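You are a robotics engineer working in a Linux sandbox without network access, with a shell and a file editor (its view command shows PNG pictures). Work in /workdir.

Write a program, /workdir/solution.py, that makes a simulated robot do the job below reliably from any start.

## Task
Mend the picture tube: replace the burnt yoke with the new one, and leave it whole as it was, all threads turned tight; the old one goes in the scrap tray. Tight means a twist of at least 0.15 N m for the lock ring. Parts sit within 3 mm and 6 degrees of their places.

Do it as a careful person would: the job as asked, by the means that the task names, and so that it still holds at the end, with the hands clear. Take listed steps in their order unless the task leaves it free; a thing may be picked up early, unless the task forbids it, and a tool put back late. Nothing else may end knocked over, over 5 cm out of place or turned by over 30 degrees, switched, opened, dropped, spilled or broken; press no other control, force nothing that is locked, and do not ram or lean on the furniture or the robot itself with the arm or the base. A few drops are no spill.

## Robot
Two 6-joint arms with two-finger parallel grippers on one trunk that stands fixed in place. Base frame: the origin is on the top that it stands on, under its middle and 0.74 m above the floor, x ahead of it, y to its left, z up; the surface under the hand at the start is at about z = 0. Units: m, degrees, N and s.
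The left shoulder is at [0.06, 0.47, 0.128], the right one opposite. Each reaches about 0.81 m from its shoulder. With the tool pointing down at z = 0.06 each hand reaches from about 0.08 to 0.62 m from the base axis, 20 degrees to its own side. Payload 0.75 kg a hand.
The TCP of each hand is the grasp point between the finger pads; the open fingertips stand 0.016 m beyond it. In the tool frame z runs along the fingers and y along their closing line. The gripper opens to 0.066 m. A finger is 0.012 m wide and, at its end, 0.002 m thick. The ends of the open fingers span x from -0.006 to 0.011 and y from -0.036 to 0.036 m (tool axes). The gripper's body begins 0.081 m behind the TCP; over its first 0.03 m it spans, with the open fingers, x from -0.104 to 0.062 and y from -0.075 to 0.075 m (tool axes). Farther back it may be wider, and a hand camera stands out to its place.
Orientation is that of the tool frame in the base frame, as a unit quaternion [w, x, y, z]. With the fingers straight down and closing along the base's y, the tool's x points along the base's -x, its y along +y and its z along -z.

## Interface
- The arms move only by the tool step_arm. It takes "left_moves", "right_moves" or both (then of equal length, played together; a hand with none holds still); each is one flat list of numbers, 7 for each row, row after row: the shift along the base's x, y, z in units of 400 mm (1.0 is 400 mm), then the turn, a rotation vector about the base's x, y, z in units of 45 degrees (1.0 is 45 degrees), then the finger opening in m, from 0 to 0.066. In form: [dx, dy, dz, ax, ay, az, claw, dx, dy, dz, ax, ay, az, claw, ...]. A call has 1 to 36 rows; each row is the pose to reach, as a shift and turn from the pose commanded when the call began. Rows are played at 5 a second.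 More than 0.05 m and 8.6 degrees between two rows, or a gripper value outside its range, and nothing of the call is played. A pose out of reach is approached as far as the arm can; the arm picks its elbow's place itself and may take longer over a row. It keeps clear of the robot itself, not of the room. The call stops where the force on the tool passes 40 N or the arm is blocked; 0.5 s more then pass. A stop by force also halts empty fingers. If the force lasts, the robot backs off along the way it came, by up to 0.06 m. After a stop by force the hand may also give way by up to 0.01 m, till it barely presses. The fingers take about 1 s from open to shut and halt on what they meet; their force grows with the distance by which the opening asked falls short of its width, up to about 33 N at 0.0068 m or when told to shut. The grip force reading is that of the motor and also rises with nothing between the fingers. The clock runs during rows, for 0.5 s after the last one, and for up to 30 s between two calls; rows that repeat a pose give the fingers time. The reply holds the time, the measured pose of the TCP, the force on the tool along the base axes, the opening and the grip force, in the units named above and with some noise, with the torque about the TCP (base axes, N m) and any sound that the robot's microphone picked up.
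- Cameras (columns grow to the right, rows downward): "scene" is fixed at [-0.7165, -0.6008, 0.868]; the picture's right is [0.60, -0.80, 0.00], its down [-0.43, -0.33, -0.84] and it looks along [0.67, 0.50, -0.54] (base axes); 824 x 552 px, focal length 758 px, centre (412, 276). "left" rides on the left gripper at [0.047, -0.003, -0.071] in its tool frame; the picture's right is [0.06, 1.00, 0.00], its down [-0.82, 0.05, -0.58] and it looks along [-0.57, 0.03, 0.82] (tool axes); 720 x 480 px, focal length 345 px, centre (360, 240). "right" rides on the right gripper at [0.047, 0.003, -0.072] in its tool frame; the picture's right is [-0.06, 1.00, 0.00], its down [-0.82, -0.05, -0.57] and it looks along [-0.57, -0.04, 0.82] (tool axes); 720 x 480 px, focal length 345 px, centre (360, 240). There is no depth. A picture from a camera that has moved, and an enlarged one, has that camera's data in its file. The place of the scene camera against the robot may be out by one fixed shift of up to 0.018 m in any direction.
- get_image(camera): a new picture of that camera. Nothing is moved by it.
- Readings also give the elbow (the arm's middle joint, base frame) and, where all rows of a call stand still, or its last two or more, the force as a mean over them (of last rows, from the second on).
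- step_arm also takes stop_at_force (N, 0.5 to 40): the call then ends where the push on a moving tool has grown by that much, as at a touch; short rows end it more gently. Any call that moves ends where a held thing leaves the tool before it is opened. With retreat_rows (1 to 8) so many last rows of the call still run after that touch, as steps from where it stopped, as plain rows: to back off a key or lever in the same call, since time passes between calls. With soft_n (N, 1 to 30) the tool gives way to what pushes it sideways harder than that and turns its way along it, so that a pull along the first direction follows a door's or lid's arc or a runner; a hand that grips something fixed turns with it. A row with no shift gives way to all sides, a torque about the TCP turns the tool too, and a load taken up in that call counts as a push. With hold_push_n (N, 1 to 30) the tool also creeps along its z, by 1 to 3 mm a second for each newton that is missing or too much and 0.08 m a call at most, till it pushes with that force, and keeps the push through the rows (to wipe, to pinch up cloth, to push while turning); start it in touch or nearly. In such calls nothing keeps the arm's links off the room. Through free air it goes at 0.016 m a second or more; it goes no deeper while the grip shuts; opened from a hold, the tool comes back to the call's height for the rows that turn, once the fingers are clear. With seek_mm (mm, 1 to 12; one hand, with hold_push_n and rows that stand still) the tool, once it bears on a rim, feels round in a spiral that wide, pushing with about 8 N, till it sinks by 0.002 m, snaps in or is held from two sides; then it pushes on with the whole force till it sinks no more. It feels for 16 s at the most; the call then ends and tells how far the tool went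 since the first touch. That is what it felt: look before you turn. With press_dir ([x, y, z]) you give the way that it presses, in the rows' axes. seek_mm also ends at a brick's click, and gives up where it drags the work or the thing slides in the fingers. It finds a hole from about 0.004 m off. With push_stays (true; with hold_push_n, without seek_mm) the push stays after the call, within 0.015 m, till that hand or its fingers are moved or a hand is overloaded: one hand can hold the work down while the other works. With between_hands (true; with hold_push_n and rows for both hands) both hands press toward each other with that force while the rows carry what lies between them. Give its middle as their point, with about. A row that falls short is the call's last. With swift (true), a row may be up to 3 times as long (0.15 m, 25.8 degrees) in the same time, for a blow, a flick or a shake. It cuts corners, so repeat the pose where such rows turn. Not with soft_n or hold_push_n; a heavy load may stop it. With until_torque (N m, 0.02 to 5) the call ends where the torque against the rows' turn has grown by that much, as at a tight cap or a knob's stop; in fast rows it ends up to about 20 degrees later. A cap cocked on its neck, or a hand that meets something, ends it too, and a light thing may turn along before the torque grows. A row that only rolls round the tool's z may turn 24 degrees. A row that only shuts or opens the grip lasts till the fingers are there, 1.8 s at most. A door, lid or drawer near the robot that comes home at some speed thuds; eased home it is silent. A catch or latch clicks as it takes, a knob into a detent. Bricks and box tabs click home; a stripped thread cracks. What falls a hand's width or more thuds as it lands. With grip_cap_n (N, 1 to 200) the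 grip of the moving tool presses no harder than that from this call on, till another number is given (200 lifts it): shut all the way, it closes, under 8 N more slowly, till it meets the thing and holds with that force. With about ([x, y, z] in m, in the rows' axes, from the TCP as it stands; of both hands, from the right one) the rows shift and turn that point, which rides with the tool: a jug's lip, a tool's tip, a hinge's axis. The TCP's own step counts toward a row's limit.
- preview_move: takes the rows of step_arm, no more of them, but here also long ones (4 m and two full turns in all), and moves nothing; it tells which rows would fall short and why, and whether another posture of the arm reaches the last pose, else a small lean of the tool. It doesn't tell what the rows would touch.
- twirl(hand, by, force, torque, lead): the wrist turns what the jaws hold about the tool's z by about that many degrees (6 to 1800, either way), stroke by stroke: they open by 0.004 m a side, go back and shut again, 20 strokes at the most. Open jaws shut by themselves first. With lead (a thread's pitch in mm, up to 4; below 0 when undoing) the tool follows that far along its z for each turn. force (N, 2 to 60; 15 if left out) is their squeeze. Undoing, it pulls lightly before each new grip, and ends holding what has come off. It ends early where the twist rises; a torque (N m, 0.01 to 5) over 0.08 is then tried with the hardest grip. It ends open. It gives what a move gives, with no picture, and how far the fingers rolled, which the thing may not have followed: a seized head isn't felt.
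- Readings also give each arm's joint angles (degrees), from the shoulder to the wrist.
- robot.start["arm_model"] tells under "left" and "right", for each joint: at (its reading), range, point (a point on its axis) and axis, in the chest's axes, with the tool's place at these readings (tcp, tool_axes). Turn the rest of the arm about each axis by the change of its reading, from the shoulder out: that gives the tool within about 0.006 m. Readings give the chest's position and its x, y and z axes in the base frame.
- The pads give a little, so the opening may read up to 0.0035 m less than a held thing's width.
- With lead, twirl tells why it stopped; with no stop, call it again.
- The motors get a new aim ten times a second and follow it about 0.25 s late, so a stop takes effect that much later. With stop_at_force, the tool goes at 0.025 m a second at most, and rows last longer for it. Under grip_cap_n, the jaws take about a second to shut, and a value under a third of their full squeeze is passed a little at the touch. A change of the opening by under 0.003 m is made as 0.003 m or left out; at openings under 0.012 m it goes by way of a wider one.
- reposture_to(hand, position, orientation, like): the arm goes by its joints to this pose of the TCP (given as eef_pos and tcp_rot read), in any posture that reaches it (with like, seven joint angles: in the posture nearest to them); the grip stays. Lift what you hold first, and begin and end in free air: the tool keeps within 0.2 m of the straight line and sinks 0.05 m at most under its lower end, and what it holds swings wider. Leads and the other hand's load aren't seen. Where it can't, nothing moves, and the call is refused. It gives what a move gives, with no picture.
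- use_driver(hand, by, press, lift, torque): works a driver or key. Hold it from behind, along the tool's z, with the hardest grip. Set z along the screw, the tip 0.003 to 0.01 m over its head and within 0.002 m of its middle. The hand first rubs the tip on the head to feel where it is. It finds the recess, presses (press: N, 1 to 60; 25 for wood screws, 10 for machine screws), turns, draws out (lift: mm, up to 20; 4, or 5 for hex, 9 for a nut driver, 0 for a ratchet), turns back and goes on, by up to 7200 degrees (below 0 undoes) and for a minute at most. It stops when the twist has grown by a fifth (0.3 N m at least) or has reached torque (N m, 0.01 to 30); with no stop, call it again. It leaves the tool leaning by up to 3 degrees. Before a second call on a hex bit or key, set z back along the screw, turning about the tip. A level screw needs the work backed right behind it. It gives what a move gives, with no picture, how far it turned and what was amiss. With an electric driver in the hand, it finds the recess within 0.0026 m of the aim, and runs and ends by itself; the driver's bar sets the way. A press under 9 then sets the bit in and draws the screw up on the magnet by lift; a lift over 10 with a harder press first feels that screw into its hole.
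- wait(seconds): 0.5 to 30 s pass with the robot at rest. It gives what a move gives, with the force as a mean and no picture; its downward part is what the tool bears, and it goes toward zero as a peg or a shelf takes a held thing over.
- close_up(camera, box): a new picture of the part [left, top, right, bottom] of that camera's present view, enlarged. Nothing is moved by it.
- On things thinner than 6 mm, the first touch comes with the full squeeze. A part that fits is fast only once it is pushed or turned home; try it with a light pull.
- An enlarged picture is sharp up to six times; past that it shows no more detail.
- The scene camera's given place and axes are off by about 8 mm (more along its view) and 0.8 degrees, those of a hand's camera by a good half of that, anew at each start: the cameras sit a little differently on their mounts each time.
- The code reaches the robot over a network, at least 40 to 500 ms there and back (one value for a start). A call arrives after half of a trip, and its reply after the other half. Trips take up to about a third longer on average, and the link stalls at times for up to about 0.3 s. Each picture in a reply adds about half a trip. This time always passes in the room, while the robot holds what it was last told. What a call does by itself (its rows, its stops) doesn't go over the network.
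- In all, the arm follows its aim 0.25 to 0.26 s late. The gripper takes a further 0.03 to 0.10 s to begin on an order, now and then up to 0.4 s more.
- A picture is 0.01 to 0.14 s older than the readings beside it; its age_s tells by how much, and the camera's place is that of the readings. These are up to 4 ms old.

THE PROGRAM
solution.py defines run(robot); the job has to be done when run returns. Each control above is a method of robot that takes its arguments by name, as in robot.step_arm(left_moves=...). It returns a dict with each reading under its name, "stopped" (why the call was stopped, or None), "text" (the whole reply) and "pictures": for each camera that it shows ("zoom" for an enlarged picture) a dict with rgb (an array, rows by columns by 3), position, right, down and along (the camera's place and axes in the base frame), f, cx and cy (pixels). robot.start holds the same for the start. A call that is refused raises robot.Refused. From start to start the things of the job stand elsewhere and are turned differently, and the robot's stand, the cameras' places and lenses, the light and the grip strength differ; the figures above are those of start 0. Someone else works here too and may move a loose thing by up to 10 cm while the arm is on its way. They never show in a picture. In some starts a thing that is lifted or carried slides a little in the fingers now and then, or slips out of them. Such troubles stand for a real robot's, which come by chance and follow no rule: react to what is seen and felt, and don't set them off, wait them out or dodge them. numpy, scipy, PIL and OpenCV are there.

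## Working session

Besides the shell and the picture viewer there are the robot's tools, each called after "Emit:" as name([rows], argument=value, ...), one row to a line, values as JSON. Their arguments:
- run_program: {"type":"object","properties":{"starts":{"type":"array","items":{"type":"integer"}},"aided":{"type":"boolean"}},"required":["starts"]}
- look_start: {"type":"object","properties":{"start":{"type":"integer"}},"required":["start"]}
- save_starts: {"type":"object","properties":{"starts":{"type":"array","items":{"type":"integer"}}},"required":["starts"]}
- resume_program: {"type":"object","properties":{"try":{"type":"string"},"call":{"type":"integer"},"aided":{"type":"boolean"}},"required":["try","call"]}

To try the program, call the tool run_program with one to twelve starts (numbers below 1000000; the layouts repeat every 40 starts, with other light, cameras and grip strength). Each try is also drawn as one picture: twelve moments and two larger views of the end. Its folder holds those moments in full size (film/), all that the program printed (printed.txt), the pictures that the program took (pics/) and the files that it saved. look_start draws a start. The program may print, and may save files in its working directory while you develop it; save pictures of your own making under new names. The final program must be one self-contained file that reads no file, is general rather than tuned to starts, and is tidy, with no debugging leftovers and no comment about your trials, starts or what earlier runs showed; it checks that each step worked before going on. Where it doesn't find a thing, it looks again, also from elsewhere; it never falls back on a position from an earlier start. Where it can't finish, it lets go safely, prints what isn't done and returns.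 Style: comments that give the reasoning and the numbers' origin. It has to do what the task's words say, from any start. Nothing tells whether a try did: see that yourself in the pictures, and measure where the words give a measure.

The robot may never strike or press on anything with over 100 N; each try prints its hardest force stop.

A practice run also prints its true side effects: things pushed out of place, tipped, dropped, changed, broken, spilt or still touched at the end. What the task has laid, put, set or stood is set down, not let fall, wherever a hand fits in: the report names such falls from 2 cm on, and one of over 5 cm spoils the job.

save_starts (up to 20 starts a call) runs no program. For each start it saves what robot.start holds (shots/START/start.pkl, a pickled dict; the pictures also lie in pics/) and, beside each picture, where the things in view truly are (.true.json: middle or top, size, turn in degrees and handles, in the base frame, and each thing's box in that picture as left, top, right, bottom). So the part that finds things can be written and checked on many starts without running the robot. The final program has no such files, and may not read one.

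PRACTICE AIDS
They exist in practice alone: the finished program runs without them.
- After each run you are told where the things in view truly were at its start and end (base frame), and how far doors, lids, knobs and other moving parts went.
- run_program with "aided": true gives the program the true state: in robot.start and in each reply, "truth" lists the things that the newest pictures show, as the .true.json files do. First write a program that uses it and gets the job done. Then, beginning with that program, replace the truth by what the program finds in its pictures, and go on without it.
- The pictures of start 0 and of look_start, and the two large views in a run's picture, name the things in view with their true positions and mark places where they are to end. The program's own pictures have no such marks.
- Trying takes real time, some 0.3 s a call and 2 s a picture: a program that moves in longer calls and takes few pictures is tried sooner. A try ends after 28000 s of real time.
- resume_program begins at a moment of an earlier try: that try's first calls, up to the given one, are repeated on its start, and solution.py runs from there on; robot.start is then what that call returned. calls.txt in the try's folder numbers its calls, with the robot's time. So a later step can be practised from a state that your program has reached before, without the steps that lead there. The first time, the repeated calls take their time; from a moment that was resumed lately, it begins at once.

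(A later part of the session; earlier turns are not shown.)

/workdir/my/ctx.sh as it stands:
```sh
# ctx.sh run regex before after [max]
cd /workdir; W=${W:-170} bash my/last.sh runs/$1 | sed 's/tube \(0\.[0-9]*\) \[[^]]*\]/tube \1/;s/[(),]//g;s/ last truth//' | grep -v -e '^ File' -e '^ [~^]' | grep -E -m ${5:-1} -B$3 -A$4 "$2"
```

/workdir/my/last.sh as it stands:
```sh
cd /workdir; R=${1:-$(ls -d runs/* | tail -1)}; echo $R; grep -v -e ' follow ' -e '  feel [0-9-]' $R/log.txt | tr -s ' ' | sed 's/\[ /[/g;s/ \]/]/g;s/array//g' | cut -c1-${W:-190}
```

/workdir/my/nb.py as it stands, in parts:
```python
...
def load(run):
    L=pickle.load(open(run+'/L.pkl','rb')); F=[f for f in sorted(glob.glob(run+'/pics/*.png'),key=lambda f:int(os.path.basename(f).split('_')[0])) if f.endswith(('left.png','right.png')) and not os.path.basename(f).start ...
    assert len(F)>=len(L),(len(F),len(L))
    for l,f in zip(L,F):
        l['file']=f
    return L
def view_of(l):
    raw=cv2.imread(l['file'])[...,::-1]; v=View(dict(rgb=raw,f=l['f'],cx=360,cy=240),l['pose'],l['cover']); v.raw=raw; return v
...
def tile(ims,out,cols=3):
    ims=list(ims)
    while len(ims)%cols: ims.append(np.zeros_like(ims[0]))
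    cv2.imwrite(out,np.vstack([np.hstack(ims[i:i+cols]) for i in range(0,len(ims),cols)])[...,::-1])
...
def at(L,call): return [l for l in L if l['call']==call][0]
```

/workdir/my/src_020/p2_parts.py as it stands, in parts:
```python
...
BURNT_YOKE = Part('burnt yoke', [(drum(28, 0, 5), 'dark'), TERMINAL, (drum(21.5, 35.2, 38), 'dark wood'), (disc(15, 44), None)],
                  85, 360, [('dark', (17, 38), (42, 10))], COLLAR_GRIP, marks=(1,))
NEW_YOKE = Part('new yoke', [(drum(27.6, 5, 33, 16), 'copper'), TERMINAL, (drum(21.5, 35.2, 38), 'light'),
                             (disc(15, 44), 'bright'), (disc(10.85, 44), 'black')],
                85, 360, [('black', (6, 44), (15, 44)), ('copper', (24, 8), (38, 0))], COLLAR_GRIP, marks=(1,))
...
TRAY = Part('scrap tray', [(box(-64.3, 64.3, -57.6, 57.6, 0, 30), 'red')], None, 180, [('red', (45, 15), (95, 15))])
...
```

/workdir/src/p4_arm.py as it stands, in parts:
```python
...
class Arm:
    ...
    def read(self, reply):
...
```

```bash
cd /workdir && bash my/ctx.sh 021_start2 '!!!' 32 4 1; echo; bash my/ctx.sh 021_start3 '!!!' 32 14 1
```

```text
[68] * gripped neck board [168.7 -100.2 174.4] -90.0 w 26.7 | [0.17 -0.1] 0.174 -90.0 0
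[69] >> step_arm heard: pop | None
[69] pull 4 [0.6 0. 7.3 0. -0.2 0.] F [-1.1 -1.7 -4.6] w 26.7
[71] feel ends -1.4 [-0.2 -0.5 -0.1 0.1 -0.] F [1.1 1.7 -2.5]
[71] spot [45.0 -275.0 0.0]
[73] load neck board 0.84 [0 60 59 22] [0 60 60 48] [0.1 0.1 -0.2 -0. -0.1 0.] 
[78] feel ends -1.0 [0.5 0.6 0.2 -0. 0.1] F [-1.2 1.3 3.1]
[81] feel ends 8.1 [0.3 0.6 -0.1 -0. 0.1] F [4.7 -2.6 23.3]
[84] loose neck board '1.00' [0 90 59 60] [0.1 0.3 -0.2 0.2 -0.  -0.1]
[84] * set down neck board [44.9 -275.2 -0.1] -0.2 w 65.7 | [0.046 -0.275] 0.0 0.0 0
[84] === off lock ring right
[84] grip lock ring cost 0.00 heading 75
[86] tube 0.87 [0.1 0.2 0.1 0. 0.1 0.]
[86] top lock ring '1.00' [60] [0.1 -0.  -0.  -0.  0.  -0.4]
[93] settle 3 [0.1 -0.2 -1.2 -0.2 -0. 0.1]
[94] * gripped lock ring [168.8 -100.1 153.5] -90.3 w 33.8 | [0.17 -0.1] 0.153 -90.0 0
[97] stroke [-0.3 -0.1 154.3 0.1 0.1 -61.3] F [-0.5 -2.4 -8.7] M [0.32 0.11 -0.01]
[98] pull 3 [0.1 -0.1 0. -0.3 0. 0.6] F [0.2 -3.3 -17.7] w 33.8
[102] settle 0 [0.5 -0.8 0. 0. 0.1 -0.1]
[103] * gripped lock ring [168.6 -100.4 154.8] -150.6 w 33.8 | [0.17 -0.1] 0.154 -151.0 0
[106] stroke [-0.2 -0.3 155.5 -0.2 -0.4 -121.7] F [-4.3 -5.8 -3.4] M [-0.35 -0.34 -0.03]
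[107] pull 3 [0. 0. 0.1 0. 0. 0.7] F [-0.9 0.9 -15.3] w 33.8
[111] settle 0 [0.4 -0. 0.9 -0. -0. 0.2]
[112] * gripped lock ring [168.6 -100.3 156.1] 149.2 w 33.8 | [0.17 -0.1] 0.155 149.0 0
[115] stroke [-0.2 -0.4 157.1 -0.1 0. 178.6] F [1.8 -0.9 -3.8] M [0.28 0.19 -0.02]
[116] pull 3 [-0. 0. 0.1 -0. 0.1 0.3] F [1.3 -1.6 -15.5] w 33.8
[122] settle 2 [0.6 -0.4 -0.6 -0.1 -0.1 -0.1]
[123] * gripped lock ring [168.6 -100.4 157.7] 88.9 w 33.8 | [0.17 -0.1] 0.157 88.0 0
[126] stroke [-0.8 -0.5 159. 0.2 -0.1 118.3] F [2.1 3.3 -0.8] M [-0.16 -0.02 -0.02]
[127] pull 3 [-0.2 0.4 2.3 0.1 0. 0.5] F [0.6 -1.6 -4.3] w 33.8
[130] feel ends 0.7 [0.2 -0.1 0.1 -0.2 -0.] F [1.5 -0.3 -3.6]
[130] spot [220.0 -355.0 0.09]
[130] !!! the right arm does not reach the place
[130] * mishap lock ring None None w 33.8 | [0.169 -0.1] 0.195 28.0 0
[133] spot [220.0 -355.0 0.09]
[133] !!! the right arm does not reach the place
[133] * mishap lock ring None None w 33.8 | [0.168 -0.101] 0.319 28.0 0

runs/021_start3
[17] fingers 0.85 [42 45 0 0] [2.5 -1. 7. -0. -0.2 0.1]
[17] tube in [0.9 0.86 0.93]
[17] calibrate 3 [-0.3 -4.6 -0.19 -3.49 1.27 -27.92] [0.35 0.61 -6.79] [101.81 -183.77 0.] -61.6 px 1.21
[20] near None
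[22] near 0.77
[22] calibrate 4 [0.33 -0.15 -1.92 -4.54 0.28 3.48] [-0.55 0.11 5.81] [187.91 -112.5 0.] -92.5 px 1.07
[24] near 0.91
[24] calibrate 5 [0.32 -0.99 0.51 -4.85 -1.63 3.09] [-0.55 0.13 14.29] [189.25 -113.56 0.] -92.1 px 0.93
[26] near 0.93
[26] calibrate 6 [0.31 -0.46 -0.76 -4.46 -0.98 2.73] [-0.54 0.08 10.23] [186.73 -110.1 0.] -91.9 px 1.26
[40] fingers 1.00 [52 50 0 0] [-4.6 2.5 8.2 0. 0.1 -0.]
[40] tube in [0.88]
[40] calibrate 1 [0.05 -0.17 -0.18 -0.73 0.36 -0.1] [-0.06 -0.07 4.84] [190.42 -89.05 0.] -87.0 px 0.24
[42] near 0.79
[42] calibrate 2 [-0.16 0.32 -0.12 -0.07 -1.61 -2.91] [0.13 0.1 0.81] [177.06 -101.28 0.] -90.1 px 0.23
[44] near 0.85
[44] calibrate 3 [-0.16 0.04 -0.01 0.07 -1.46 -2.76] [0.14 0.08 -1.13] [176.37 -99.95 0.] -89.9 px 0.23
[46] near 0.84
[46] calibrate 4 [-0.16 -0.11 0.73 0.28 -2.02 -2.76] [0.15 0.09 1.1] [175.61 -100.28 0.] -90.0 px 0.24
[48] near 0.9
[48] calibrate 5 [-0.16 -0.06 0.8 0.26 -2.09 -2.76] [0.15 0.09 1.88] [175.77 -100.44 0.] -90.0 px 0.24
[49] * survey new yoke [172.9 -243. -0.4] -58.8 | [0.159 -0.234] 0.0 -56.0 0
[69] * survey scrap tray [97.2 230.7 0.3] 89.5 | [0.09 0.23] 0.0 -90.0 0
[69] === off neck board right
[70] grip neck board cost 0.04 heading -2
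[72] tube 0.90 [1.9 0.9 -0.3 -0.1 0.2 -0.1]
[72] top neck board '0.91' [0 80 59 45] [1.  0.  -0.3 -0.1 0.4 -0.2]
[72] grip neck board cost 0.04 heading -2
[78] settle 4 [-0.5 0.1 -0.8 -0.1 -0.1 0.1]
[79] >> step_arm heard: pop | None
[79] !!! the fingers missed the neck board
[79] * mishap neck board None None w 42.9 | [0.17 -0.1] 0.176 -90.0 0
[83] === track neck board
[85] tube 0.60 [-3.1 2. 0.2 0.1 -0. -0.3]
[85] top neck board None
[87] tube 0.54 [-2.4 1.2 0.4 -0. 0. -0.]
[87] tube 0.66 [-4.4 2.3 2.6 -0.3 -0.4 -0.5]
[87] top neck board None
[89] loose neck board None
[169] GIVE UP Traceback most recent call last:
 stage
 self.step
 self.track_downself.arm self.part
 self.findpart sortedself.arms key=lambda other: other is not arm
 raise Troublef'the {part.name} is not to be found'
```

```bash
cd /workdir && bash my/ctx.sh 021_start9 '!!!' 3 10 1; echo; bash my/ctx.sh 021_start10 '!!!' 12 14 1;  bash my/ctx.sh 021_start10 '>>' 2 2 5
```

```text
[242] === on new yoke right
[242] grip new yoke cost 0.02 heading 120
[244] loose new yoke None
[244] !!! the new yoke is not where it was
[244] * mishap new yoke None None w 66.0 | [0.087 -0.249] 0.0 49.0 0
[248] === track new yoke
[250] loose new yoke '0.92' [19 13 54 23 31] [1.6 1.  -0.2 -0.1 0.  3.9]
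[250] * tracked new yoke [89.8 -250.5 -0.9] 48.5 w 66.0 | [0.087 -0.249] 0.0 49.0 0
[250] === on new yoke right
[250] grip new yoke cost 0.02 heading 124
[252] loose new yoke None
[252] !!! the new yoke is not where it was
[252] * mishap new yoke None None w 66.0 | [0.087 -0.249] 0.0 49.0 0
[256] === track new yoke

[330] === on green ring right
[330] grip green ring cost 0.00 heading -45
[333] loose green ring '0.93' [16 13 52] [0.5 -0.1 0.4 0.  0.  1.5]
[334] settle 1 [-2.1 0.8 -1.1 0.2 0.3 0.1]
[336] loose green ring '0.92' [24 16 58] [-0.2 0.3 0.6 0.1 0.1 -1.5]
[338] settle 2 [-0.2 -0.8 0.5 -0.1 -0.1 -0.2]
[339] * gripped green ring [230.7 -595.5 0.5] 134.8 w 35.9 | [0.224 -0.597] 0.0 135.0 0
[343] load green ring 0.88 [25 15 38] [31 17 41] [0.1 -0.1 -0.2 -0.2 -0.1 -0.2] 
[343] tube 0.82 [-0.1 0.7 0.1 0. 0.1 -0.]
[346] settle 2 [0.3 0. -0. 0.1 -0. 0.1]
[346] * over neck green ring [173.9 -98.5 188.9] -89.4 w 35.9 | [0.17 -0.1] 0.189 -89.0 0
[354] feel ends 2.3 [-0.5 0.3 -0.2 -0. 0.1] F [0.6 1.3 3.2]
[354] !!! the green ring does not go onto the neck
[354] * mishap green ring None None w 35.9 | [0.171 -0.1] 0.167 -89.0 0
[359] feel ends 2.5 [-1.4 -0.1 0.2 -0. 0.] F [2.4 7.2 2.]
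[361] spot [20.0 -150.0 0.3 20.0 -180.0 0.17 340.0 -515.0 0.0]
[363] load green ring 0.89 [24 14 39] [31 17 39] [0.1 -0. -0.1 0. 0.3 0.] 
[369] feel ends 0.7 [-0.3 -0.9 -0. -0.2 0.4] F [1.4 0.4 2.]
[373] feel ends 8.0 [-1. -0.6 -0.1 -0.1 0.5] F [-0.4 1. 15.]
[376] loose green ring '0.92' [20 14 52] [0.1 -0.1 -0.4 0.  0.1 0.2]
[376] * set down green ring [341.1 -514.5 -0.4] 164.7 w 65.9 | [0.335 -0.517] 0.0 165.0 0
[376] === on green ring right
[376] grip green ring cost 0.00 heading -15
[378] loose green ring '0.94' [17 14 52] [0.5 0.  0.3 -0.  0.  -0.1]
[379] settle 1 [-0.4 0.2 0. 0. 0.1 -0.1]
[381] loose green ring '0.98' [30 17 55] [-0.5 -0.2 0.3 0.  0.1 0.5]
[381] settle 0 [0.4 0.1 -1.1 0.2 0.1 0.6]
[55] settle 0 [-0. 0.1 0.2 0.3 -0.2 -0.2]
[56] * gripped neck board [174.2 -99.6 174.1] -89.6 w 26.9 | [0.17 -0.1] 0.174 -90.0 0
[57] >> step_arm heard: pop | None
[57] pull 4 [-0.1 -0.3 5.5 -0. -0.1 -0.1] F [-0.3 -0.6 -4.5] w 26.9
[59] feel ends -0.7 [-0. 0.4 0.1 -0.1 -0.1] F [-0.2 -2.2 -4.2]
--
[486] settle 0 [-0. 0.6 0.1 0. 0.1 -0.1]
[487] * gripped lock ring [173.7 -99.3 152.3] 90.9 w 33.8 | [0.17 -0.1] 0.154 93.0 0
[490] >> step_arm stopped in row 6 right hand: the torque grew by the amount asked; the commanded pose is now the measured one | 
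[490] stroke [0.1 -0.4 150.7 0.2 -0.2 -15.2] F [0.5 0.3 1.2] M [0.11 0.04 -0.08]
[499] settle 5 [0.1 -0.7 -1.4 -0.1 0. -0.3]
--
[530] feel ends 4.4 [0.2 -0. -0.5 0.2 0.2] F [0.7 3.4 5.1]
[531] push 3 [0.1 -0.3 0. 0.5 -0.2 -0.1] F [0.8 1.5 6.9] w 26.9
[532] >> step_arm heard: snap | None
[532] push 5 [-0.2 -0.5 -1.4 0.5 -0.2 -0.1] F [-1.7 -5.1 21.1] w 26.9
[534] >> step_arm stops so far: 1 the hardest at 40 N | stopped in row 1 right hand: the force on the tool passed its limit at 40 N the readings are from after the st
[534] * fitted neck board [174.5 -99.3 173.6] -89.5 w 64.3 | [0.17 -0.1] 0.174 -91.0 0
[535] >> step_arm stops so far: 1 the hardest at 40 N | None
[536] tube 0.88 [0.3 0.4 0.2 -0.2 0.1 0.1]
[536] top neck board '0.92' [0 69 58 49] [-0.2 -0.3 -0.  -0.  0.  -0.5]
```

```bash
cd /workdir && bash my/ctx.sh 021_start13 '!!!' 9 7 4; echo; bash my/ctx.sh 021_start14 '!!!' 9 12 1
```

```text
[363] grip blue ring cost 0.01 heading -17
[366] loose blue ring '0.94' [19 16 53] [0.1 -0.3 -0.  0.  0.  1.2]
[366] settle 0 [0.5 0.4 -4.3 -0.2 0.3 1.6]
[368] loose blue ring '0.94' [29 22 67] [0.  0.7 0.1 -0.  0.1 -0.8]
[370] settle 2 [-0.3 0.1 -0.8 -0.1 0.1 0.2]
[371] * gripped blue ring [321.2 -445.3 -3.2] 163.5 w 35.9 | [0.326 -0.435] 0.0 165.0 0
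[375] load blue ring 0.89 [27 17 48] [33 20 50] [0.2 -0.3 -0. -0.2 -0. -0.2] 
[375] tube 0.83 [0.4 -0. -0.4 -0.1 0.1 0.2]
[380] >> step_arm stopped in row 3 right hand: the held thing left the tool; the commanded pose is now the measured one | 
[380] !!! the blue ring slipped out of the fingers
[380] * mishap blue ring None None w 0.0 | [0.17 -0.101] 0.145 -89.0 0
[384] === track blue ring
[386] tube 0.92 [-0.4 0.1 0.1 0.1 -0.1 -0.3]
[386] top blue ring '0.93' [22 14 45] [0.4 -0.5 -0.1 -0.  0.  1.1]
[386] * tracked blue ring None None w 65.9 | [0.17 -0.101] 0.145 -89.0 0
[386] === off blue ring right
[386] grip blue ring cost 0.01 heading 88
[388] tube 0.89 [-0.4 0.1 0.2 0.1 0.1 0.1]
[388] top blue ring '0.90' [21 11 43] [0.5 -0.6 0.1 -0.  0.  1.3]
[388] grip blue ring cost 0.01 heading 89
[390] settle 0 [-0.6 0. 0. 0. -0.1 -0.1]
[391] * gripped blue ring [175.9 -110.3 146.4] -90.6 w 35.9 | [0.17 -0.1] 0.145 -88.0 0
[398] feel ends 0.8 [0.1 0.6 0.2 -0.1 0.2] F [0.9 -0.7 -3.2]
[398] spot [320.0 -445.0 0.01]
[400] load blue ring 0.94 [28 20 49] [32 20 51] [0.4 -0.2 -1.2 0. 0.4 -0.1] 
[401] >> step_arm heard: thud | stopped in row 8 right hand: the held thing left the tool; the commanded pose is now the measured one | 
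[401] !!! the blue ring slipped out of the fingers
[401] * mishap blue ring None None w 0.0 | [0.305 -0.399] 0.0 -162.0 0
[405] === track blue ring
[407] loose blue ring '0.95' [4 6 45] [-23.7 31.6 -0.1 -0.  0.  -14.5]
[407] * tracked blue ring [298.3 -413.5 -0.1] 17.0 w 65.9 | [0.305 -0.399] 0.0 -162.0 0
[407] === on blue ring right
[407] grip blue ring cost 0.42 heading 17
[409] loose blue ring '0.88' [16 22 45] [1.9 3.5 -2.6 -0.  0.1 -0.9]
--
[550] feel ends 3.5 [0.7 -0.1 -0.5 0.1 -0.] F [0.4 2.5 18.3]
[551] >> step_arm heard: snap | None
[551] push 3 [-0. -0.1 -0.8 0.1 0. -0.1] F [0.9 0.4 20.] w 27.0
[553] * fitted neck board [177.1 -110.4 174.4] -91.9 w 65.9 | [0.17 -0.1] 0.174 -90.0 0
[555] tube 0.90 [0.2 -0.4 0.4 0.1 0. -0.1]
[555] top neck board '0.99' [0 84 60 60] [-0.4 0.5 -0.2 -0.1 -0.1 0.1]
[555] === on burnt yoke left
[556] grip burnt yoke cost 0.04 heading -0
[558] loose burnt yoke None
[558] !!! the burnt yoke is not where it was
[558] * mishap burnt yoke None None w 65.9 | [0.128 0.078] 0.0 -103.0 0
[562] === track burnt yoke
[564] loose burnt yoke '0.96' [32 14 50 0] [-3.9 6.1 -0.4 0.1 -0.  2.]
[564] * tracked burnt yoke [133.5 75.6 3.1] -103.2 w 65.9 | [0.128 0.078] 0.0 -103.0 0
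[564] === on burnt yoke left
[564] grip burnt yoke cost 0.00 heading -73
[566] loose burnt yoke '0.83' [30 36 43 0] [-0.1 2.4 -1.5 0.4 0.  1.2]
[566] settle 0 [-1. 2.5 -0.9 -1. -0.2 1.3]
[568] loose burnt yoke '0.90' [34 40 68 0] [-0.2 0.2 -0.7 0.8 0.  0.2]
[574] settle 5 [-0. 0.4 -0.8 0.2 -0.1 0.2]
[575] * gripped burnt yoke [133.2 78.3 0.9] -101.9 w 28.5 | [0.128 0.078] 0.0 -102.0 0
[578] load burnt yoke 0.81 [37 32 40 0] [44 42 48 0] [0.3 0.5 -0. 0.9 0.3 -0.1] 
[578] loose scrap tray None
[581] >> step_arm heard: thud | stopped in row 12 left hand: the held thing left the tool; the commanded pose is now the measured one | 
[581] !!! the burnt yoke slipped out of the fingers
[581] * mishap burnt yoke None None w 0.0 | [0.192 0.273] -0.012 -144.0 102
[585] === track burnt yoke
[587] loose burnt yoke None
[668] GIVE UP Traceback most recent call last:
 stage
 self.step
 self.track_downself.arm self.part

[273] * set down burnt yoke [78.6 73.3 -0.3] -135.8 w 65.9 | [0.075 0.074] 0.0 -135.0 0
[273] === on new yoke right
[273] grip new yoke cost 0.01 heading 29
[276] loose new yoke '0.98' [26 33 60 60 60] [0.9 -0.3 0.4 0.1 -0.1 0.1]
[277] settle 1 [-0.7 0.6 -0.9 -0.2 0.1 0.1]
[279] loose new yoke '0.84' [35 33 38 60 60] [-0.4 -0.5 0.6 0.2 -0.  -0.2]
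[281] settle 2 [-0.6 0.4 -0.8 -0.1 0.3 0.1]
[282] * gripped new yoke [205.5 -256.5 0.7] -1.4 w 28.6 | [0.2 -0.256] 0.0 -2.0 0
[284] >> step_arm heard: thud | stopped in row 5 right hand: the held thing left the tool; the commanded pose is now the measured one | 
[284] !!! the new yoke slipped out of the fingers
[284] * mishap new yoke None None w 0.0 | [0.203 -0.263] 0.0 -16.0 0
[288] === track new yoke
[290] loose new yoke None
[292] * tracked new yoke [208.2 -260.3 -0.2] -19.2 w 65.8 | [0.203 -0.263] 0.0 -16.0 0
[292] === on new yoke right
[292] grip new yoke cost 0.01 heading 41
[295] loose new yoke '0.99' [28 36 60 60 60] [0.3 -1.  0.3 0.3 -0.1 3.9]
[296] settle 1 [0.1 0.9 0.7 -0. -0.2 0.2]
[298] loose new yoke None
[298] !!! the new yoke is not where it was
[298] * mishap new yoke None None w 65.8 | [0.203 -0.263] 0.0 -16.0 0
[302] === track new yoke
```

```bash
cd /workdir && bash my/ctx.sh 021_start15 '!!!' 7 22 1; echo; bash my/ctx.sh 021_start24 '!!!' 7 5 7
```

```text
[168] grip green ring cost 0.01 heading -89
[172] settle 2 [-0.3 -0.1 0.8 0. 0. -0.]
[173] * gripped green ring [144.1 2.5 136.7] 90.8 w 35.7 | [0.13 0.0] 0.137 90.0 0
[181] feel ends 0.9 [-0.2 -0.6 -0.2 -0. -0.] F [-2.4 7.5 -4.6]
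[181] spot [-55.0 235.0 0.04]
[183] load green ring 0.97 [31 20 47] [33 20 48] [0.1 0. -0.1 0.2 0.2 -0.5] 
[184] >> step_arm heard: thud | stopped in row 6 left hand: the held thing left the tool; the commanded pose is now the measured one | 
[184] !!! the green ring slipped out of the fingers
[184] * mishap green ring None None w 0.0 | [-0.046 0.247] 0.0 135.0 0
[188] === track green ring
[190] loose green ring '1.00' [6 5 48] [13.1 11.2 0.2 -0.  -0.  -50.5]
[190] * tracked green ring [-32.8 249.2 0.2] 135.9 w 65.5 | [-0.046 0.247] 0.0 135.0 0
[190] === off red ring left
[190] grip red ring cost 0.01 heading -89
[192] tube 0.83 [-0.2 0.3 0.1 0.1 0. -0.2]
[192] top red ring '0.98' [23 0 39] [0.4 -0.2 -0.4 -0.  0.  -0.4]
[192] grip red ring cost 0.01 heading -90
[197] settle 3 [0.9 0.4 -0.2 0. -0.1 -0.]
[198] * gripped red ring [143.9 2.7 128.9] 89.9 w 35.7 | [0.13 0.0] 0.129 89.0 0
[205] feel ends 0.7 [0.4 -0.9 -0.1 -0.1 0.1] F [-1.7 11.3 -5.4]
[205] spot [-115.0 250.0 0.03]
[207] load red ring 0.95 [28 21 50] [33 21 50] [-0.1 -0.1 -0.5 0. -0.3 -0.5] 
[214] feel ends 0.7 [1.3 1.8 0.2 -0. 0.2] F [-3.3 -5.6 -1.4]
[218] feel ends 8.6 [1.6 1.9 -0. -0.3 -0.] F [-0.8 -0.7 2.7]
[221] loose red ring '0.99' [30 18 54] [-0.1 0.3 -1.7 0.  -0.1 0.3]
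[221] * set down red ring [-116.8 248.4 -1.2] 0.4 w 65.8 | [-0.13 0.247] 0.0 0.0 0
[221] === off burnt yoke right
[223] grip burnt yoke cost 0.00 heading 75
[225] tube 0.86 [0.1 -0.1 0.1 -0. 0.2 -0.1]
[225] top burnt yoke '0.99' [33 31 45 0] [0.1 0.4 0.5 0.3 -0.2 0.]

[218] top red ring '0.90' [13 0 40] [0.2 0.2 0.3 -0.  -0.  -0.8]
[218] grip red ring cost 0.01 heading 90
[224] settle 4 [0.5 0.2 -0.2 -0.1 -0. 0.1]
[225] * gripped red ring [168.9 -99.9 129.4] -90.5 w 35.9 | [0.169 -0.1] 0.129 -90.0 0
[232] feel ends 0.7 [0.8 0.2 -0. -0.2 -0.] F [-1.6 -5.3 -3.1]
[232] spot [15.0 -130.0 0.7 15.0 -160.0 0.17 265.0 -515.0 0.0]
[233] >> step_arm heard: thud | stopped in row 28 right hand: the held thing left the tool; the commanded pose is now the measured one | 
[233] !!! the red ring slipped out of the fingers
[233] * mishap red ring None None w 0.0 | [0.229 -0.622] 0.0 168.0 177
[237] === track red ring
[239] loose red ring None
[242] * tracked red ring [230. -618.4 -0.2] 163.3 w 66.0 | [0.229 -0.621] 0.0 166.0 180
[242] === off burnt yoke right
--
[354] settle 5 [-0.9 -0. -0.6 -0. 0.1 0.1]
[355] * gripped green ring [356.3 -444. -1.] 164.7 w 35.7 | [0.358 -0.444] 0.0 164.0 0
[359] load green ring 0.89 [24 18 40] [31 18 43] [0. -0.6 -1.7 -0.2 0.1 0.3] 
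[359] tube 0.85 [0.2 0.8 -0.1 0.2 0.2 -0.]
[361] settle 1 [-0.1 0.1 1. -0.2 0. 0.]
[361] * over neck green ring [169.3 -99.1 187.6] -89.7 w 35.7 | [0.17 -0.099] 0.187 -91.0 1
[364] feel ends 17.5 [-0.8 -0.7 -0.1 0.1 0.] F [2.3 6.9 1.7]
[364] !!! the green ring does not go onto the neck
[364] * mishap green ring None None w 35.7 | [0.171 -0.099] 0.182 -91.0 1
[366] feel ends -0.0 [0.1 0. 0.1 -0.1 -0.] F [-0.8 -1.2 -3.6]
[368] spot [350.0 -445.0 0.01]
[370] load green ring 0.89 [24 17 41] [31 18 43] [0.1 -0. -0.3 0. 0.1 0.] 
[375] feel ends -1.7 [0.5 -0.2 0. -0.3 0.] F [1.3 -0.3 3.9]
--
[408] grip blue ring cost 0.01 heading -15
[411] loose blue ring '1.00' [21 12 52] [0.3 -0.2 -0.3 0.  0.  0.1]
[412] settle 1 [-0. -0. -0.6 0. -0.3 0.5]
[414] loose blue ring '0.93' [24 17 60] [-0.  -0.1 -0.  0.  0.1 0.4]
[418] settle 4 [0.2 -0.6 -1.1 -0.1 0.4 -0.1]
[419] * gripped blue ring [266.5 -434.2 -0.8] 165.2 w 35.7 | [0.269 -0.434] 0.0 164.0 0
[421] >> step_arm heard: thud | stopped in row 20 right hand: the held thing left the tool; the commanded pose is now the measured one | 
[421] !!! the blue ring slipped out of the fingers
[421] * mishap blue ring None None w 0.0 | [0.268 -0.435] 0.056 164.0 0
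[425] === track blue ring
[427] loose blue ring '0.99' [6 7 53] [-100.  7.9 0.  -0.  -0.  98.]
[427] * tracked blue ring [185.3 -313.8 0.] -23.8 w 66.0 | [0.268 -0.435] 0.056 164.0 0
[427] === on blue ring right
--
[545] top lock ring '0.98' [57] [-0.7 -0.1 1.5 0.  -0.  -3.3]
[546] under '0.86' [15 15 21] [0.3 0.5 -0.4 0.  0.  0.]
[546] === on neck board right
[546] grip neck board cost 0.00 heading 90
[548] loose neck board '0.96' [0 64 41 60] [0.1 0.3 0.3 0.1 -0.1 -0.1]
[549] settle 1 [-0.3 0.3 -1.5 -0.4 -0.2 -0.9]
[551] loose neck board None
[551] !!! the neck board is not where it was
[551] * mishap neck board None None w 65.6 | [0.097 -0.311] 0.0 0.0 0
[555] === track neck board
[557] loose neck board '0.89' [0 40 18 52] [56.  -35.4 0.1 0.1 -0.  0.7]
[557] * tracked neck board [96. -310.1 0.1] 0.8 w 65.6 | [0.097 -0.311] 0.0 0.0 0
[557] === on neck board right
--
[587] push 13 [-0.5 -0.8 -0.9 1.5 -0.2 -0.] F [-0.9 -2.2 26.] w 26.9
[589] * fitted neck board [169.1 -100.4 174.] -89.8 w 65.8 | [0.17 -0.1] 0.174 -90.0 0
[591] tube 0.90 [-0. 0.9 -0.2 -0.2 0.2 0.]
[591] top neck board '0.91' [0 70 57 45] [0.2 -0.7 -0.3 0.  0.1 -0.2]
[591] === on burnt yoke left
[592] grip burnt yoke cost 0.14 heading 15
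[594] loose burnt yoke None
[594] !!! the burnt yoke is not where it was
[594] * mishap burnt yoke None None w 66.0 | [0.116 0.075] 0.0 -135.0 0
[598] === track burnt yoke
[600] loose burnt yoke '0.92' [32 13 45 0] [6.3 -0.2 -0.  0.1 0.  0.2]
[600] * tracked burnt yoke [120.5 74.6 0.8] -135.1 w 66.0 | [0.116 0.075] 0.0 -135.0 0
[600] === on burnt yoke left
[600] grip burnt yoke cost 0.09 heading -75
[602] loose burnt yoke '0.95' [34 36 54 0] [0.6 2.4 -0.6 0.6 -0.1 0.7]
[603] settle 1 [0.6 0.1 2.2 -0.3 0. -0.1]
[605] loose burnt yoke '0.88' [31 40 71 0] [0.1 0.7 -0.3 1.1 0.1 0.1]
[606] settle 1 [-0. -0.2 1.6 0.1 -0.1 0.1]
[607] !!! the fingers missed the burnt yoke
[607] * mishap burnt yoke None None w 41.0 | [0.117 0.075] 0.0 -135.0 0
[611] === track burnt yoke
[613] loose burnt yoke '0.86' [31 9 41 0] [0.2 -2.5 0.1 0.1 -0.  -0.6]
[613] * tracked burnt yoke [121.3 75.2 -0.] -134.9 w 66.0 | [0.117 0.075] 0.0 -135.0 0
[613] === on burnt yoke left
[613] grip burnt yoke cost 0.05 heading -75
[615] loose burnt yoke '0.92' [27 38 57 0] [0.5 1.9 -0.3 0.6 -0.2 0.7]
[616] settle 1 [1. -0. 0.8 -0.3 -0.1 0.5]
[618] loose burnt yoke '0.87' [29 41 71 0] [0.2 0.6 0.2 1.1 -0.  -0.2]
[618] settle 0 [0.1 0.6 0.6 0.1 0. -0.1]
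[619] !!! the fingers missed the burnt yoke
[619] * mishap burnt yoke None None w 41.0 | [0.117 0.075] 0.0 -134.0 0
[623] === track burnt yoke
[625] loose burnt yoke '0.86' [33 9 42 0] [0.4 -3.  0.1 0.1 -0.  -0.1]
[625] * tracked burnt yoke [122.3 74.7 -0.] -134.4 w 66.0 | [0.117 0.075] 0.0 -134.0 0
[625] === on burnt yoke left
```

```bash
cd /workdir && bash my/ctx.sh 021_start16 '!!!' 6 2 5; echo; grep -h -e 'SLID' runs/021_*/log.txt | tr -s ' '; bash my/ctx.sh 021_start22 '!!!' 6 0 1;  bash my/ctx.sh 021_start36 '!!!' 6 0 1
```

```text
[353] tube 0.87 [-0.1 -0.4 0.3 -0. -0. -0.2]
[355] settle 1 [-0.2 -0.3 -0.6 -0.2 0. 0.1]
[355] * over neck blue ring [183.3 -102.2 189.3] -91.2 w 35.7 | [0.169 -0.1] 0.19 -91.0 1
[362] feel ends 0.7 [-0.1 0.2 0.1 0.1 -0.] F [1.3 1.8 4.1]
[364] feel ends 0.6 [-0.3 -0.9 -0.2 -0. -0.] F [2.5 6.5 1.6]
[365] feel ends 6.7 [-0.4 -0.8 -0.2 -0. 0.1] F [2.5 4.9 2.4]
[365] !!! the blue ring does not go onto the neck
[365] * mishap blue ring None None w 35.7 | [0.169 -0.1] 0.149 -91.0 1
[372] feel ends 0.3 [-0. -0.5 0.2 0.1 0.1] F [-0.6 1.1 -2.7]
--
[428] * gripped lock ring [50.4 -269.9 -1.2] -106.5 w 33.8 | [0.038 -0.269] 0.0 -106.0 0
[431] load lock ring 0.91 [49] [54] [-0. 0.6 0.4 0. -0. -0.] 
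[431] tube 0.79 [0. 0.2 -0.5 -0.2 -0.1 -0.]
[435] settle 3 [-0.4 -0.2 0.2 0.1 -0.1 0.]
[435] * over neck lock ring [183.2 -101.9 188.] -91.0 w 33.8 | [0.17 -0.1] 0.188 -90.0 0
[438] feel ends 15.2 [-0.2 -1.8 -0.5 0.2 -0.] F [1.5 5.5 2.5]
[438] !!! the lock ring does not go onto the neck
[438] * mishap lock ring None None w 33.8 | [0.169 -0.098] 0.18 -90.0 1
[441] feel ends 0.7 [0.1 -0.4 -0.1 0.1 -0.1] F [0.2 -0.1 -4.3]
--
[571] === on burnt yoke left
[572] grip burnt yoke cost 0.03 heading -17
[574] loose burnt yoke '0.96' [36 37 55 0] [-12.4 3.  1.6 0.2 0.6 1.6]
[575] settle 1 [-0.8 -0.1 3. -0.7 0.1 0.1]
[577] loose burnt yoke '0.92' [38 40 73 0] [0.4 0.2 -0.4 0.4 1.  0.3]
[577] settle 0 [0.4 -0.8 0.3 -0.1 0.1 0.2]
[578] !!! the fingers missed the burnt yoke
[578] * mishap burnt yoke None None w 41.0 | [0.139 0.074] 0.0 -75.0 0
[582] === track burnt yoke
--
[584] * tracked burnt yoke [143. 74.7 0.1] -75.6 w 65.9 | [0.139 0.074] 0.0 -75.0 0
[584] === on burnt yoke left
[584] grip burnt yoke cost 0.00 heading -76
[586] loose burnt yoke '0.97' [31 35 56 0] [1.  -0.9 0.5 0.7 -0.  0.8]
[586] settle 0 [0.7 -1.2 -4.3 -0.3 0. 1.1]
[588] loose burnt yoke None
[588] !!! the burnt yoke is not where it was
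[588] * mishap burnt yoke None None w 65.9 | [0.215 0.079] 0.0 -77.0 0
[592] === track burnt yoke
--
[605] load burnt yoke 0.94 [43 12 50 0] [45 13 54 0] [0. -0.4 0.1 1.1 0.3 -0.1] 
[605] loose scrap tray '0.73' [41] [-21.4 -4.8 0.7 -0.  -0.  -89.3]
[611] feel ends 0.6 [-0.5 0.6 0.2 -0. 0.1] F [0.8 -0.5 2.3]
[614] feel ends 9.0 [-0.5 0.8 0.5 0.1 0.1] F [-1.4 0.9 18.]
[617] loose burnt yoke None
[617] * set down burnt yoke [89.5 222.4 5.] -75.1 w 65.9 | [0.08 0.219] 0.004 -89.0 0
[617] !!! the burnt yoke does not stand where it was put
[617] * mishap burnt yoke None None w 65.9 | [0.08 0.219] 0.004 -89.0 0
[621] === track burnt yoke

[264] load new yoke 0.73 [40 26 33 32 51] [44 40 63 44 60] [-2.3 0.6 0.1 -0.1 -0.5 -5.5] SLID
[206] load red ring 0.98 [32 19 47] [32 19 49] [ 0.1 -0.1 -0.1 1.7 -0.3 0.9] SLID
[204] load green ring 0.99 [31 16 42] [31 17 42] [ 0.2 -0.1 -0.2 1. 1. 1.5] SLID
[266] load burnt yoke 0.97 [38 37 52 0] [41 37 53 0] [-0.6 -0.8 -1.6 -0.7 0.7 6.7] SLID
[473] load lock ring 0.98 [44] [45] [ 0.4 -0.2 -0.2 0.6 -3.1 7.4] SLID
[244] load burnt yoke 0.93 [41 9 54 0] [48 9 55 0] [-0.5 -0.9 -0.7 -0.8 0.6 0.3] 
[244] loose scrap tray '0.76' [41] [0.9 -0.5 -0.3 0.1 0.  1.1]
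[249] feel ends -0.2 [0.3 -0.3 0.1 0.1 0.1] F [0.9 -0.4 1.7]
[252] feel ends 9.0 [-0.8 0.3 -0.4 0.3 0.1] F [0.3 -3.3 13.7]
[255] loose burnt yoke None
[255] * set down burnt yoke [216.1 -332.2 5.] 74.9 w 65.9 | [0.207 -0.326] 0.004 80.0 0
[255] !!! the burnt yoke does not stand where it was put
[241] load burnt yoke 0.85 [40 7 52 0] [46 13 57 0] [-0.6 -0.9 0. -0.8 0.7 0.2] 
[241] loose scrap tray '0.76' [48] [1.8 0.3 0.1 0.  0.  0.9]
[246] feel ends 0.7 [0.2 0.2 -0.2 -0. -0.] F [-0.6 0. 1.6]
[249] feel ends 8.6 [-1.1 -0.7 -0.4 0.2 -0.3] F [-0.5 -1.7 10.6]
[252] loose burnt yoke None
[252] * set down burnt yoke [212.8 -333.4 4.6] 75.3 w 65.9 | [0.2 -0.322] 0.004 76.0 0
[252] !!! the burnt yoke does not stand where it was put
```

```bash
cd /workdir && cat my/nb.py my/g5.py; ls runs/021_start9; ls runs/021_start9/pics | head -5; nproc; free -g | head -2
```

```text
import pickle,glob,os,sys,time
exec(open('/workdir/src/p1_geom.py').read()); exec(open('/workdir/src/p2_parts.py').read()); exec(open('/workdir/src/p3_vis.py').read()); exec(open('/workdir/src/p4_arm.py').read())
np.set_printoptions(precision=2,suppress=True,linewidth=220)
def load(run):
    L=pickle.load(open(run+'/L.pkl','rb')); F=[f for f in sorted(glob.glob(run+'/pics/*.png'),key=lambda f:int(os.path.basename(f).split('_')[0])) if f.endswith(('left.png','right.png')) and not os.path.basename(f).startswith('000')]
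    assert len(F)>=len(L),(len(F),len(L))
    for l,f in zip(L,F):
        l['file']=f
    return L
def view_of(l):
    raw=cv2.imread(l['file'])[...,::-1]; v=View(dict(rgb=raw,f=l['f'],cx=360,cy=240),l['pose'],l['cover']); v.raw=raw; return v
def oldview(l):
    v=View(l['pic'],pose_of_camera(l['pic'])@l.get('shift',np.eye(4))); v.raw=l['pic']['rgb']
    if 'T' in l: v.cover=[apply(l['T'],f) for f in both_fingers(FINGER,l['w'])]
    return v
def truth(l,name):
    t=[t for t in l['truth'] or [] if t['name']==name]
    return upright([*t[0]['centre'][:2],t[0]['foot_top_z'][0]],t[0]['yaw']) if t else None
def draw(v,model,T,pad=12,W=600,H=450,focus=None):
    p=v.project(np.vstack([x[0] for x in placed(focus or model,T)])); lo=np.clip(p.min(0)-pad,0,v.size-2).astype(int); hi=np.clip(p.max(0)+pad,lo+2,v.size).astype(int)
    s=min(W/(hi[0]-lo[0]),H/(hi[1]-lo[1]),6)
    im=cv2.resize(np.ascontiguousarray(v.raw[lo[1]:hi[1],lo[0]:hi[0]]),None,fx=s,fy=s,interpolation=cv2.INTER_CUBIC)
    for k,P,N in outline(v,model,T):
        at=v.project(apply(T,P)); off,c=find_edges(v,at,N,model[k][1],2.5*(v.f/345)**.7)
        for (x,y),g in zip((at-lo+.5)*s-.5,(np.abs(off)<1.5*(v.f/345)**.7)&(c>.3)): cv2.circle(im,(int(x*8),int(y*8)),9,(0,255,255) if g else (255,0,255),-1,cv2.LINE_AA,3)
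    c=np.zeros((H,W,3),np.uint8); im=im[:H,:W]; c[:im.shape[0],:im.shape[1]]=im; return c
def tile(ims,out,cols=3):
    ims=list(ims)
    while len(ims)%cols: ims.append(np.zeros_like(ims[0]))
    cv2.imwrite(out,np.vstack([np.hstack(ims[i:i+cols]) for i in range(0,len(ims),cols)])[...,::-1])
def bundle(items,D,free,iters=2,reach=3):
    """items: dict(view,model,T,sd=(mm,deg))"""
    for it in range(iters):
        obs=[]
        for I in items:
            v=I['view']; m=I['model'](D); O=[]; T=I['T']
            for k,(pts,tone) in enumerate(m): pass
            for k,P,N in outline(v,m,T):
                at=v.project(apply(T,P)); off,c=find_edges(v,at,N,m[k][1],reach*(v.f/345)**.7); g=c>.33
                if not g.any(): continue
                # express P as a blend of the two hull points it lies between
                V=m[k][0]; h=cv2.convexHull(v.project(apply(T,V)).astype(np.float32),returnPoints=False)[:,0]; b=np.roll(h,-1); d=V[b]-V[h]
                t=np.clip(np.einsum('ijk,jk->ij',P[:,None]-V[h],d)/(np.sum(d*d,1)+1e-18),0,1); e=np.argmin(norm(V[h]+t[...,None]*d-P[:,None],axis=2),1)
                O.append((k,h[e][g],b[e][g],t[np.arange(len(e)),e][g],(at+N*off[:,None])[g],N[g]))
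            obs.append(O)
        x0=np.array([D[k] for k in free],float); nf=len(free)
        def pose(I,y): T=I['T']; return frame(T[:3,3]+y[:3]*MM,turn(y[3:])@T[:3,:3])
        def res(z):
            d={**D,**dict(zip(free,z))}; R=[]
            for I,O,y in zip(items,obs,z[nf:].reshape(-1,6)):
                m=I['model'](d); T=pose(I,y)
                R+=[np.sum((I['view'].project(apply(T,m[k][0][a]+(m[k][0][b]-m[k][0][a])*t[:,None]))-E)*N,1)/(I['view'].f/345)**.5 for k,a,b,t,E,N in O]
                R.append(mm(gap(T,I.setdefault('T0',I['T'])))/np.r_[np.broadcast_to(I['sd'][0],3),np.broadcast_to(I['sd'][1],3)])
            return np.concatenate(R+[(z[:nf]-x0)/3])
        f=least_squares(res,np.r_[x0,np.zeros(6*len(items))],loss='cauchy',f_scale=0.8,max_nfev=12)
        D={**D,**dict(zip(free,f.x))}; se=np.sqrt(np.diag(inv(f.jac.T@f.jac)))*.5
        for I,y in zip(items,f.x[nf:].reshape(-1,6)): I['T']=pose(I,y)
    print('med %.2f'%np.median(np.abs(f.fun)),', '.join('%s=%.2f(%.2f)'%(k,D[k],s) for k,s in zip(free,se)))
    return D
def mm(g): return np.r_[g[:3]*1e3,g[3:]]
def up(m,z): return [(p+[0,0,z*MM],t) for p,t in m]

VERBOSE=False
def log(*a): pass
def note(*a): pass
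def mmdeg(g): return np.r_[g[:3]*1e3,g[3:]].round(1)
exec(open('/workdir/src/p5_job.py').read())
def at(L,call): return [l for l in L if l['call']==call][0]
exec(open('/workdir/my/nb.py').read())
L=load('runs/019_start0'); ims=[]
l=at(L,234); v=view_of(l); M=tube_model([BURNT_YOKE],BURNT_YOKE)
m=Match(v,M,l['tube'],3,(.3,.3,1),narrowing(v,raised(l['tube'],150),3),pivot=apply(l['tube'],[0,0,.17])); print(m.hits,m.tried)
tile([draw(v,M,m.pose,400,900,600)],'my/a.png',1)
L.pkl
S.pkl
T.pkl
calls.txt
film
film.png
log.txt
pics
printed.txt
solution.py
000_left.json
000_left.png
000_right.json
000_right.png
000_scene.json
2
               total        used        free      shared  buff/cache   available
Mem:               3           0           3           0           0           3
```

```bash
cd /workdir && cat > my/h1.py <<'E'
exec(open('/workdir/my/nb.py').read())
ims=[]
for run,call,part in [('1',249,NEW_YOKE),('9',244,NEW_YOKE),('14',298,NEW_YOKE),('13',558,BURNT_YOKE),('24',594,BURNT_YOKE),('1',540,BURNT_YOKE),('22',255,BURNT_YOKE),('13',578,TRAY),('13',587,TRAY)]:
    L=load('runs/021_start'+run); l=at(L,call); v=view_of(l)
    im=cv2.resize(np.ascontiguousarray(v.raw),(600,400),interpolation=cv2.INTER_AREA); cv2.putText(im,f'{run} {call}',(5,20),0,.6,(255,0,255),2); ims.append(im)
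tile(ims,'my/a.png',3)
E
python3 my/h1.py
```

```text
(no output)
```

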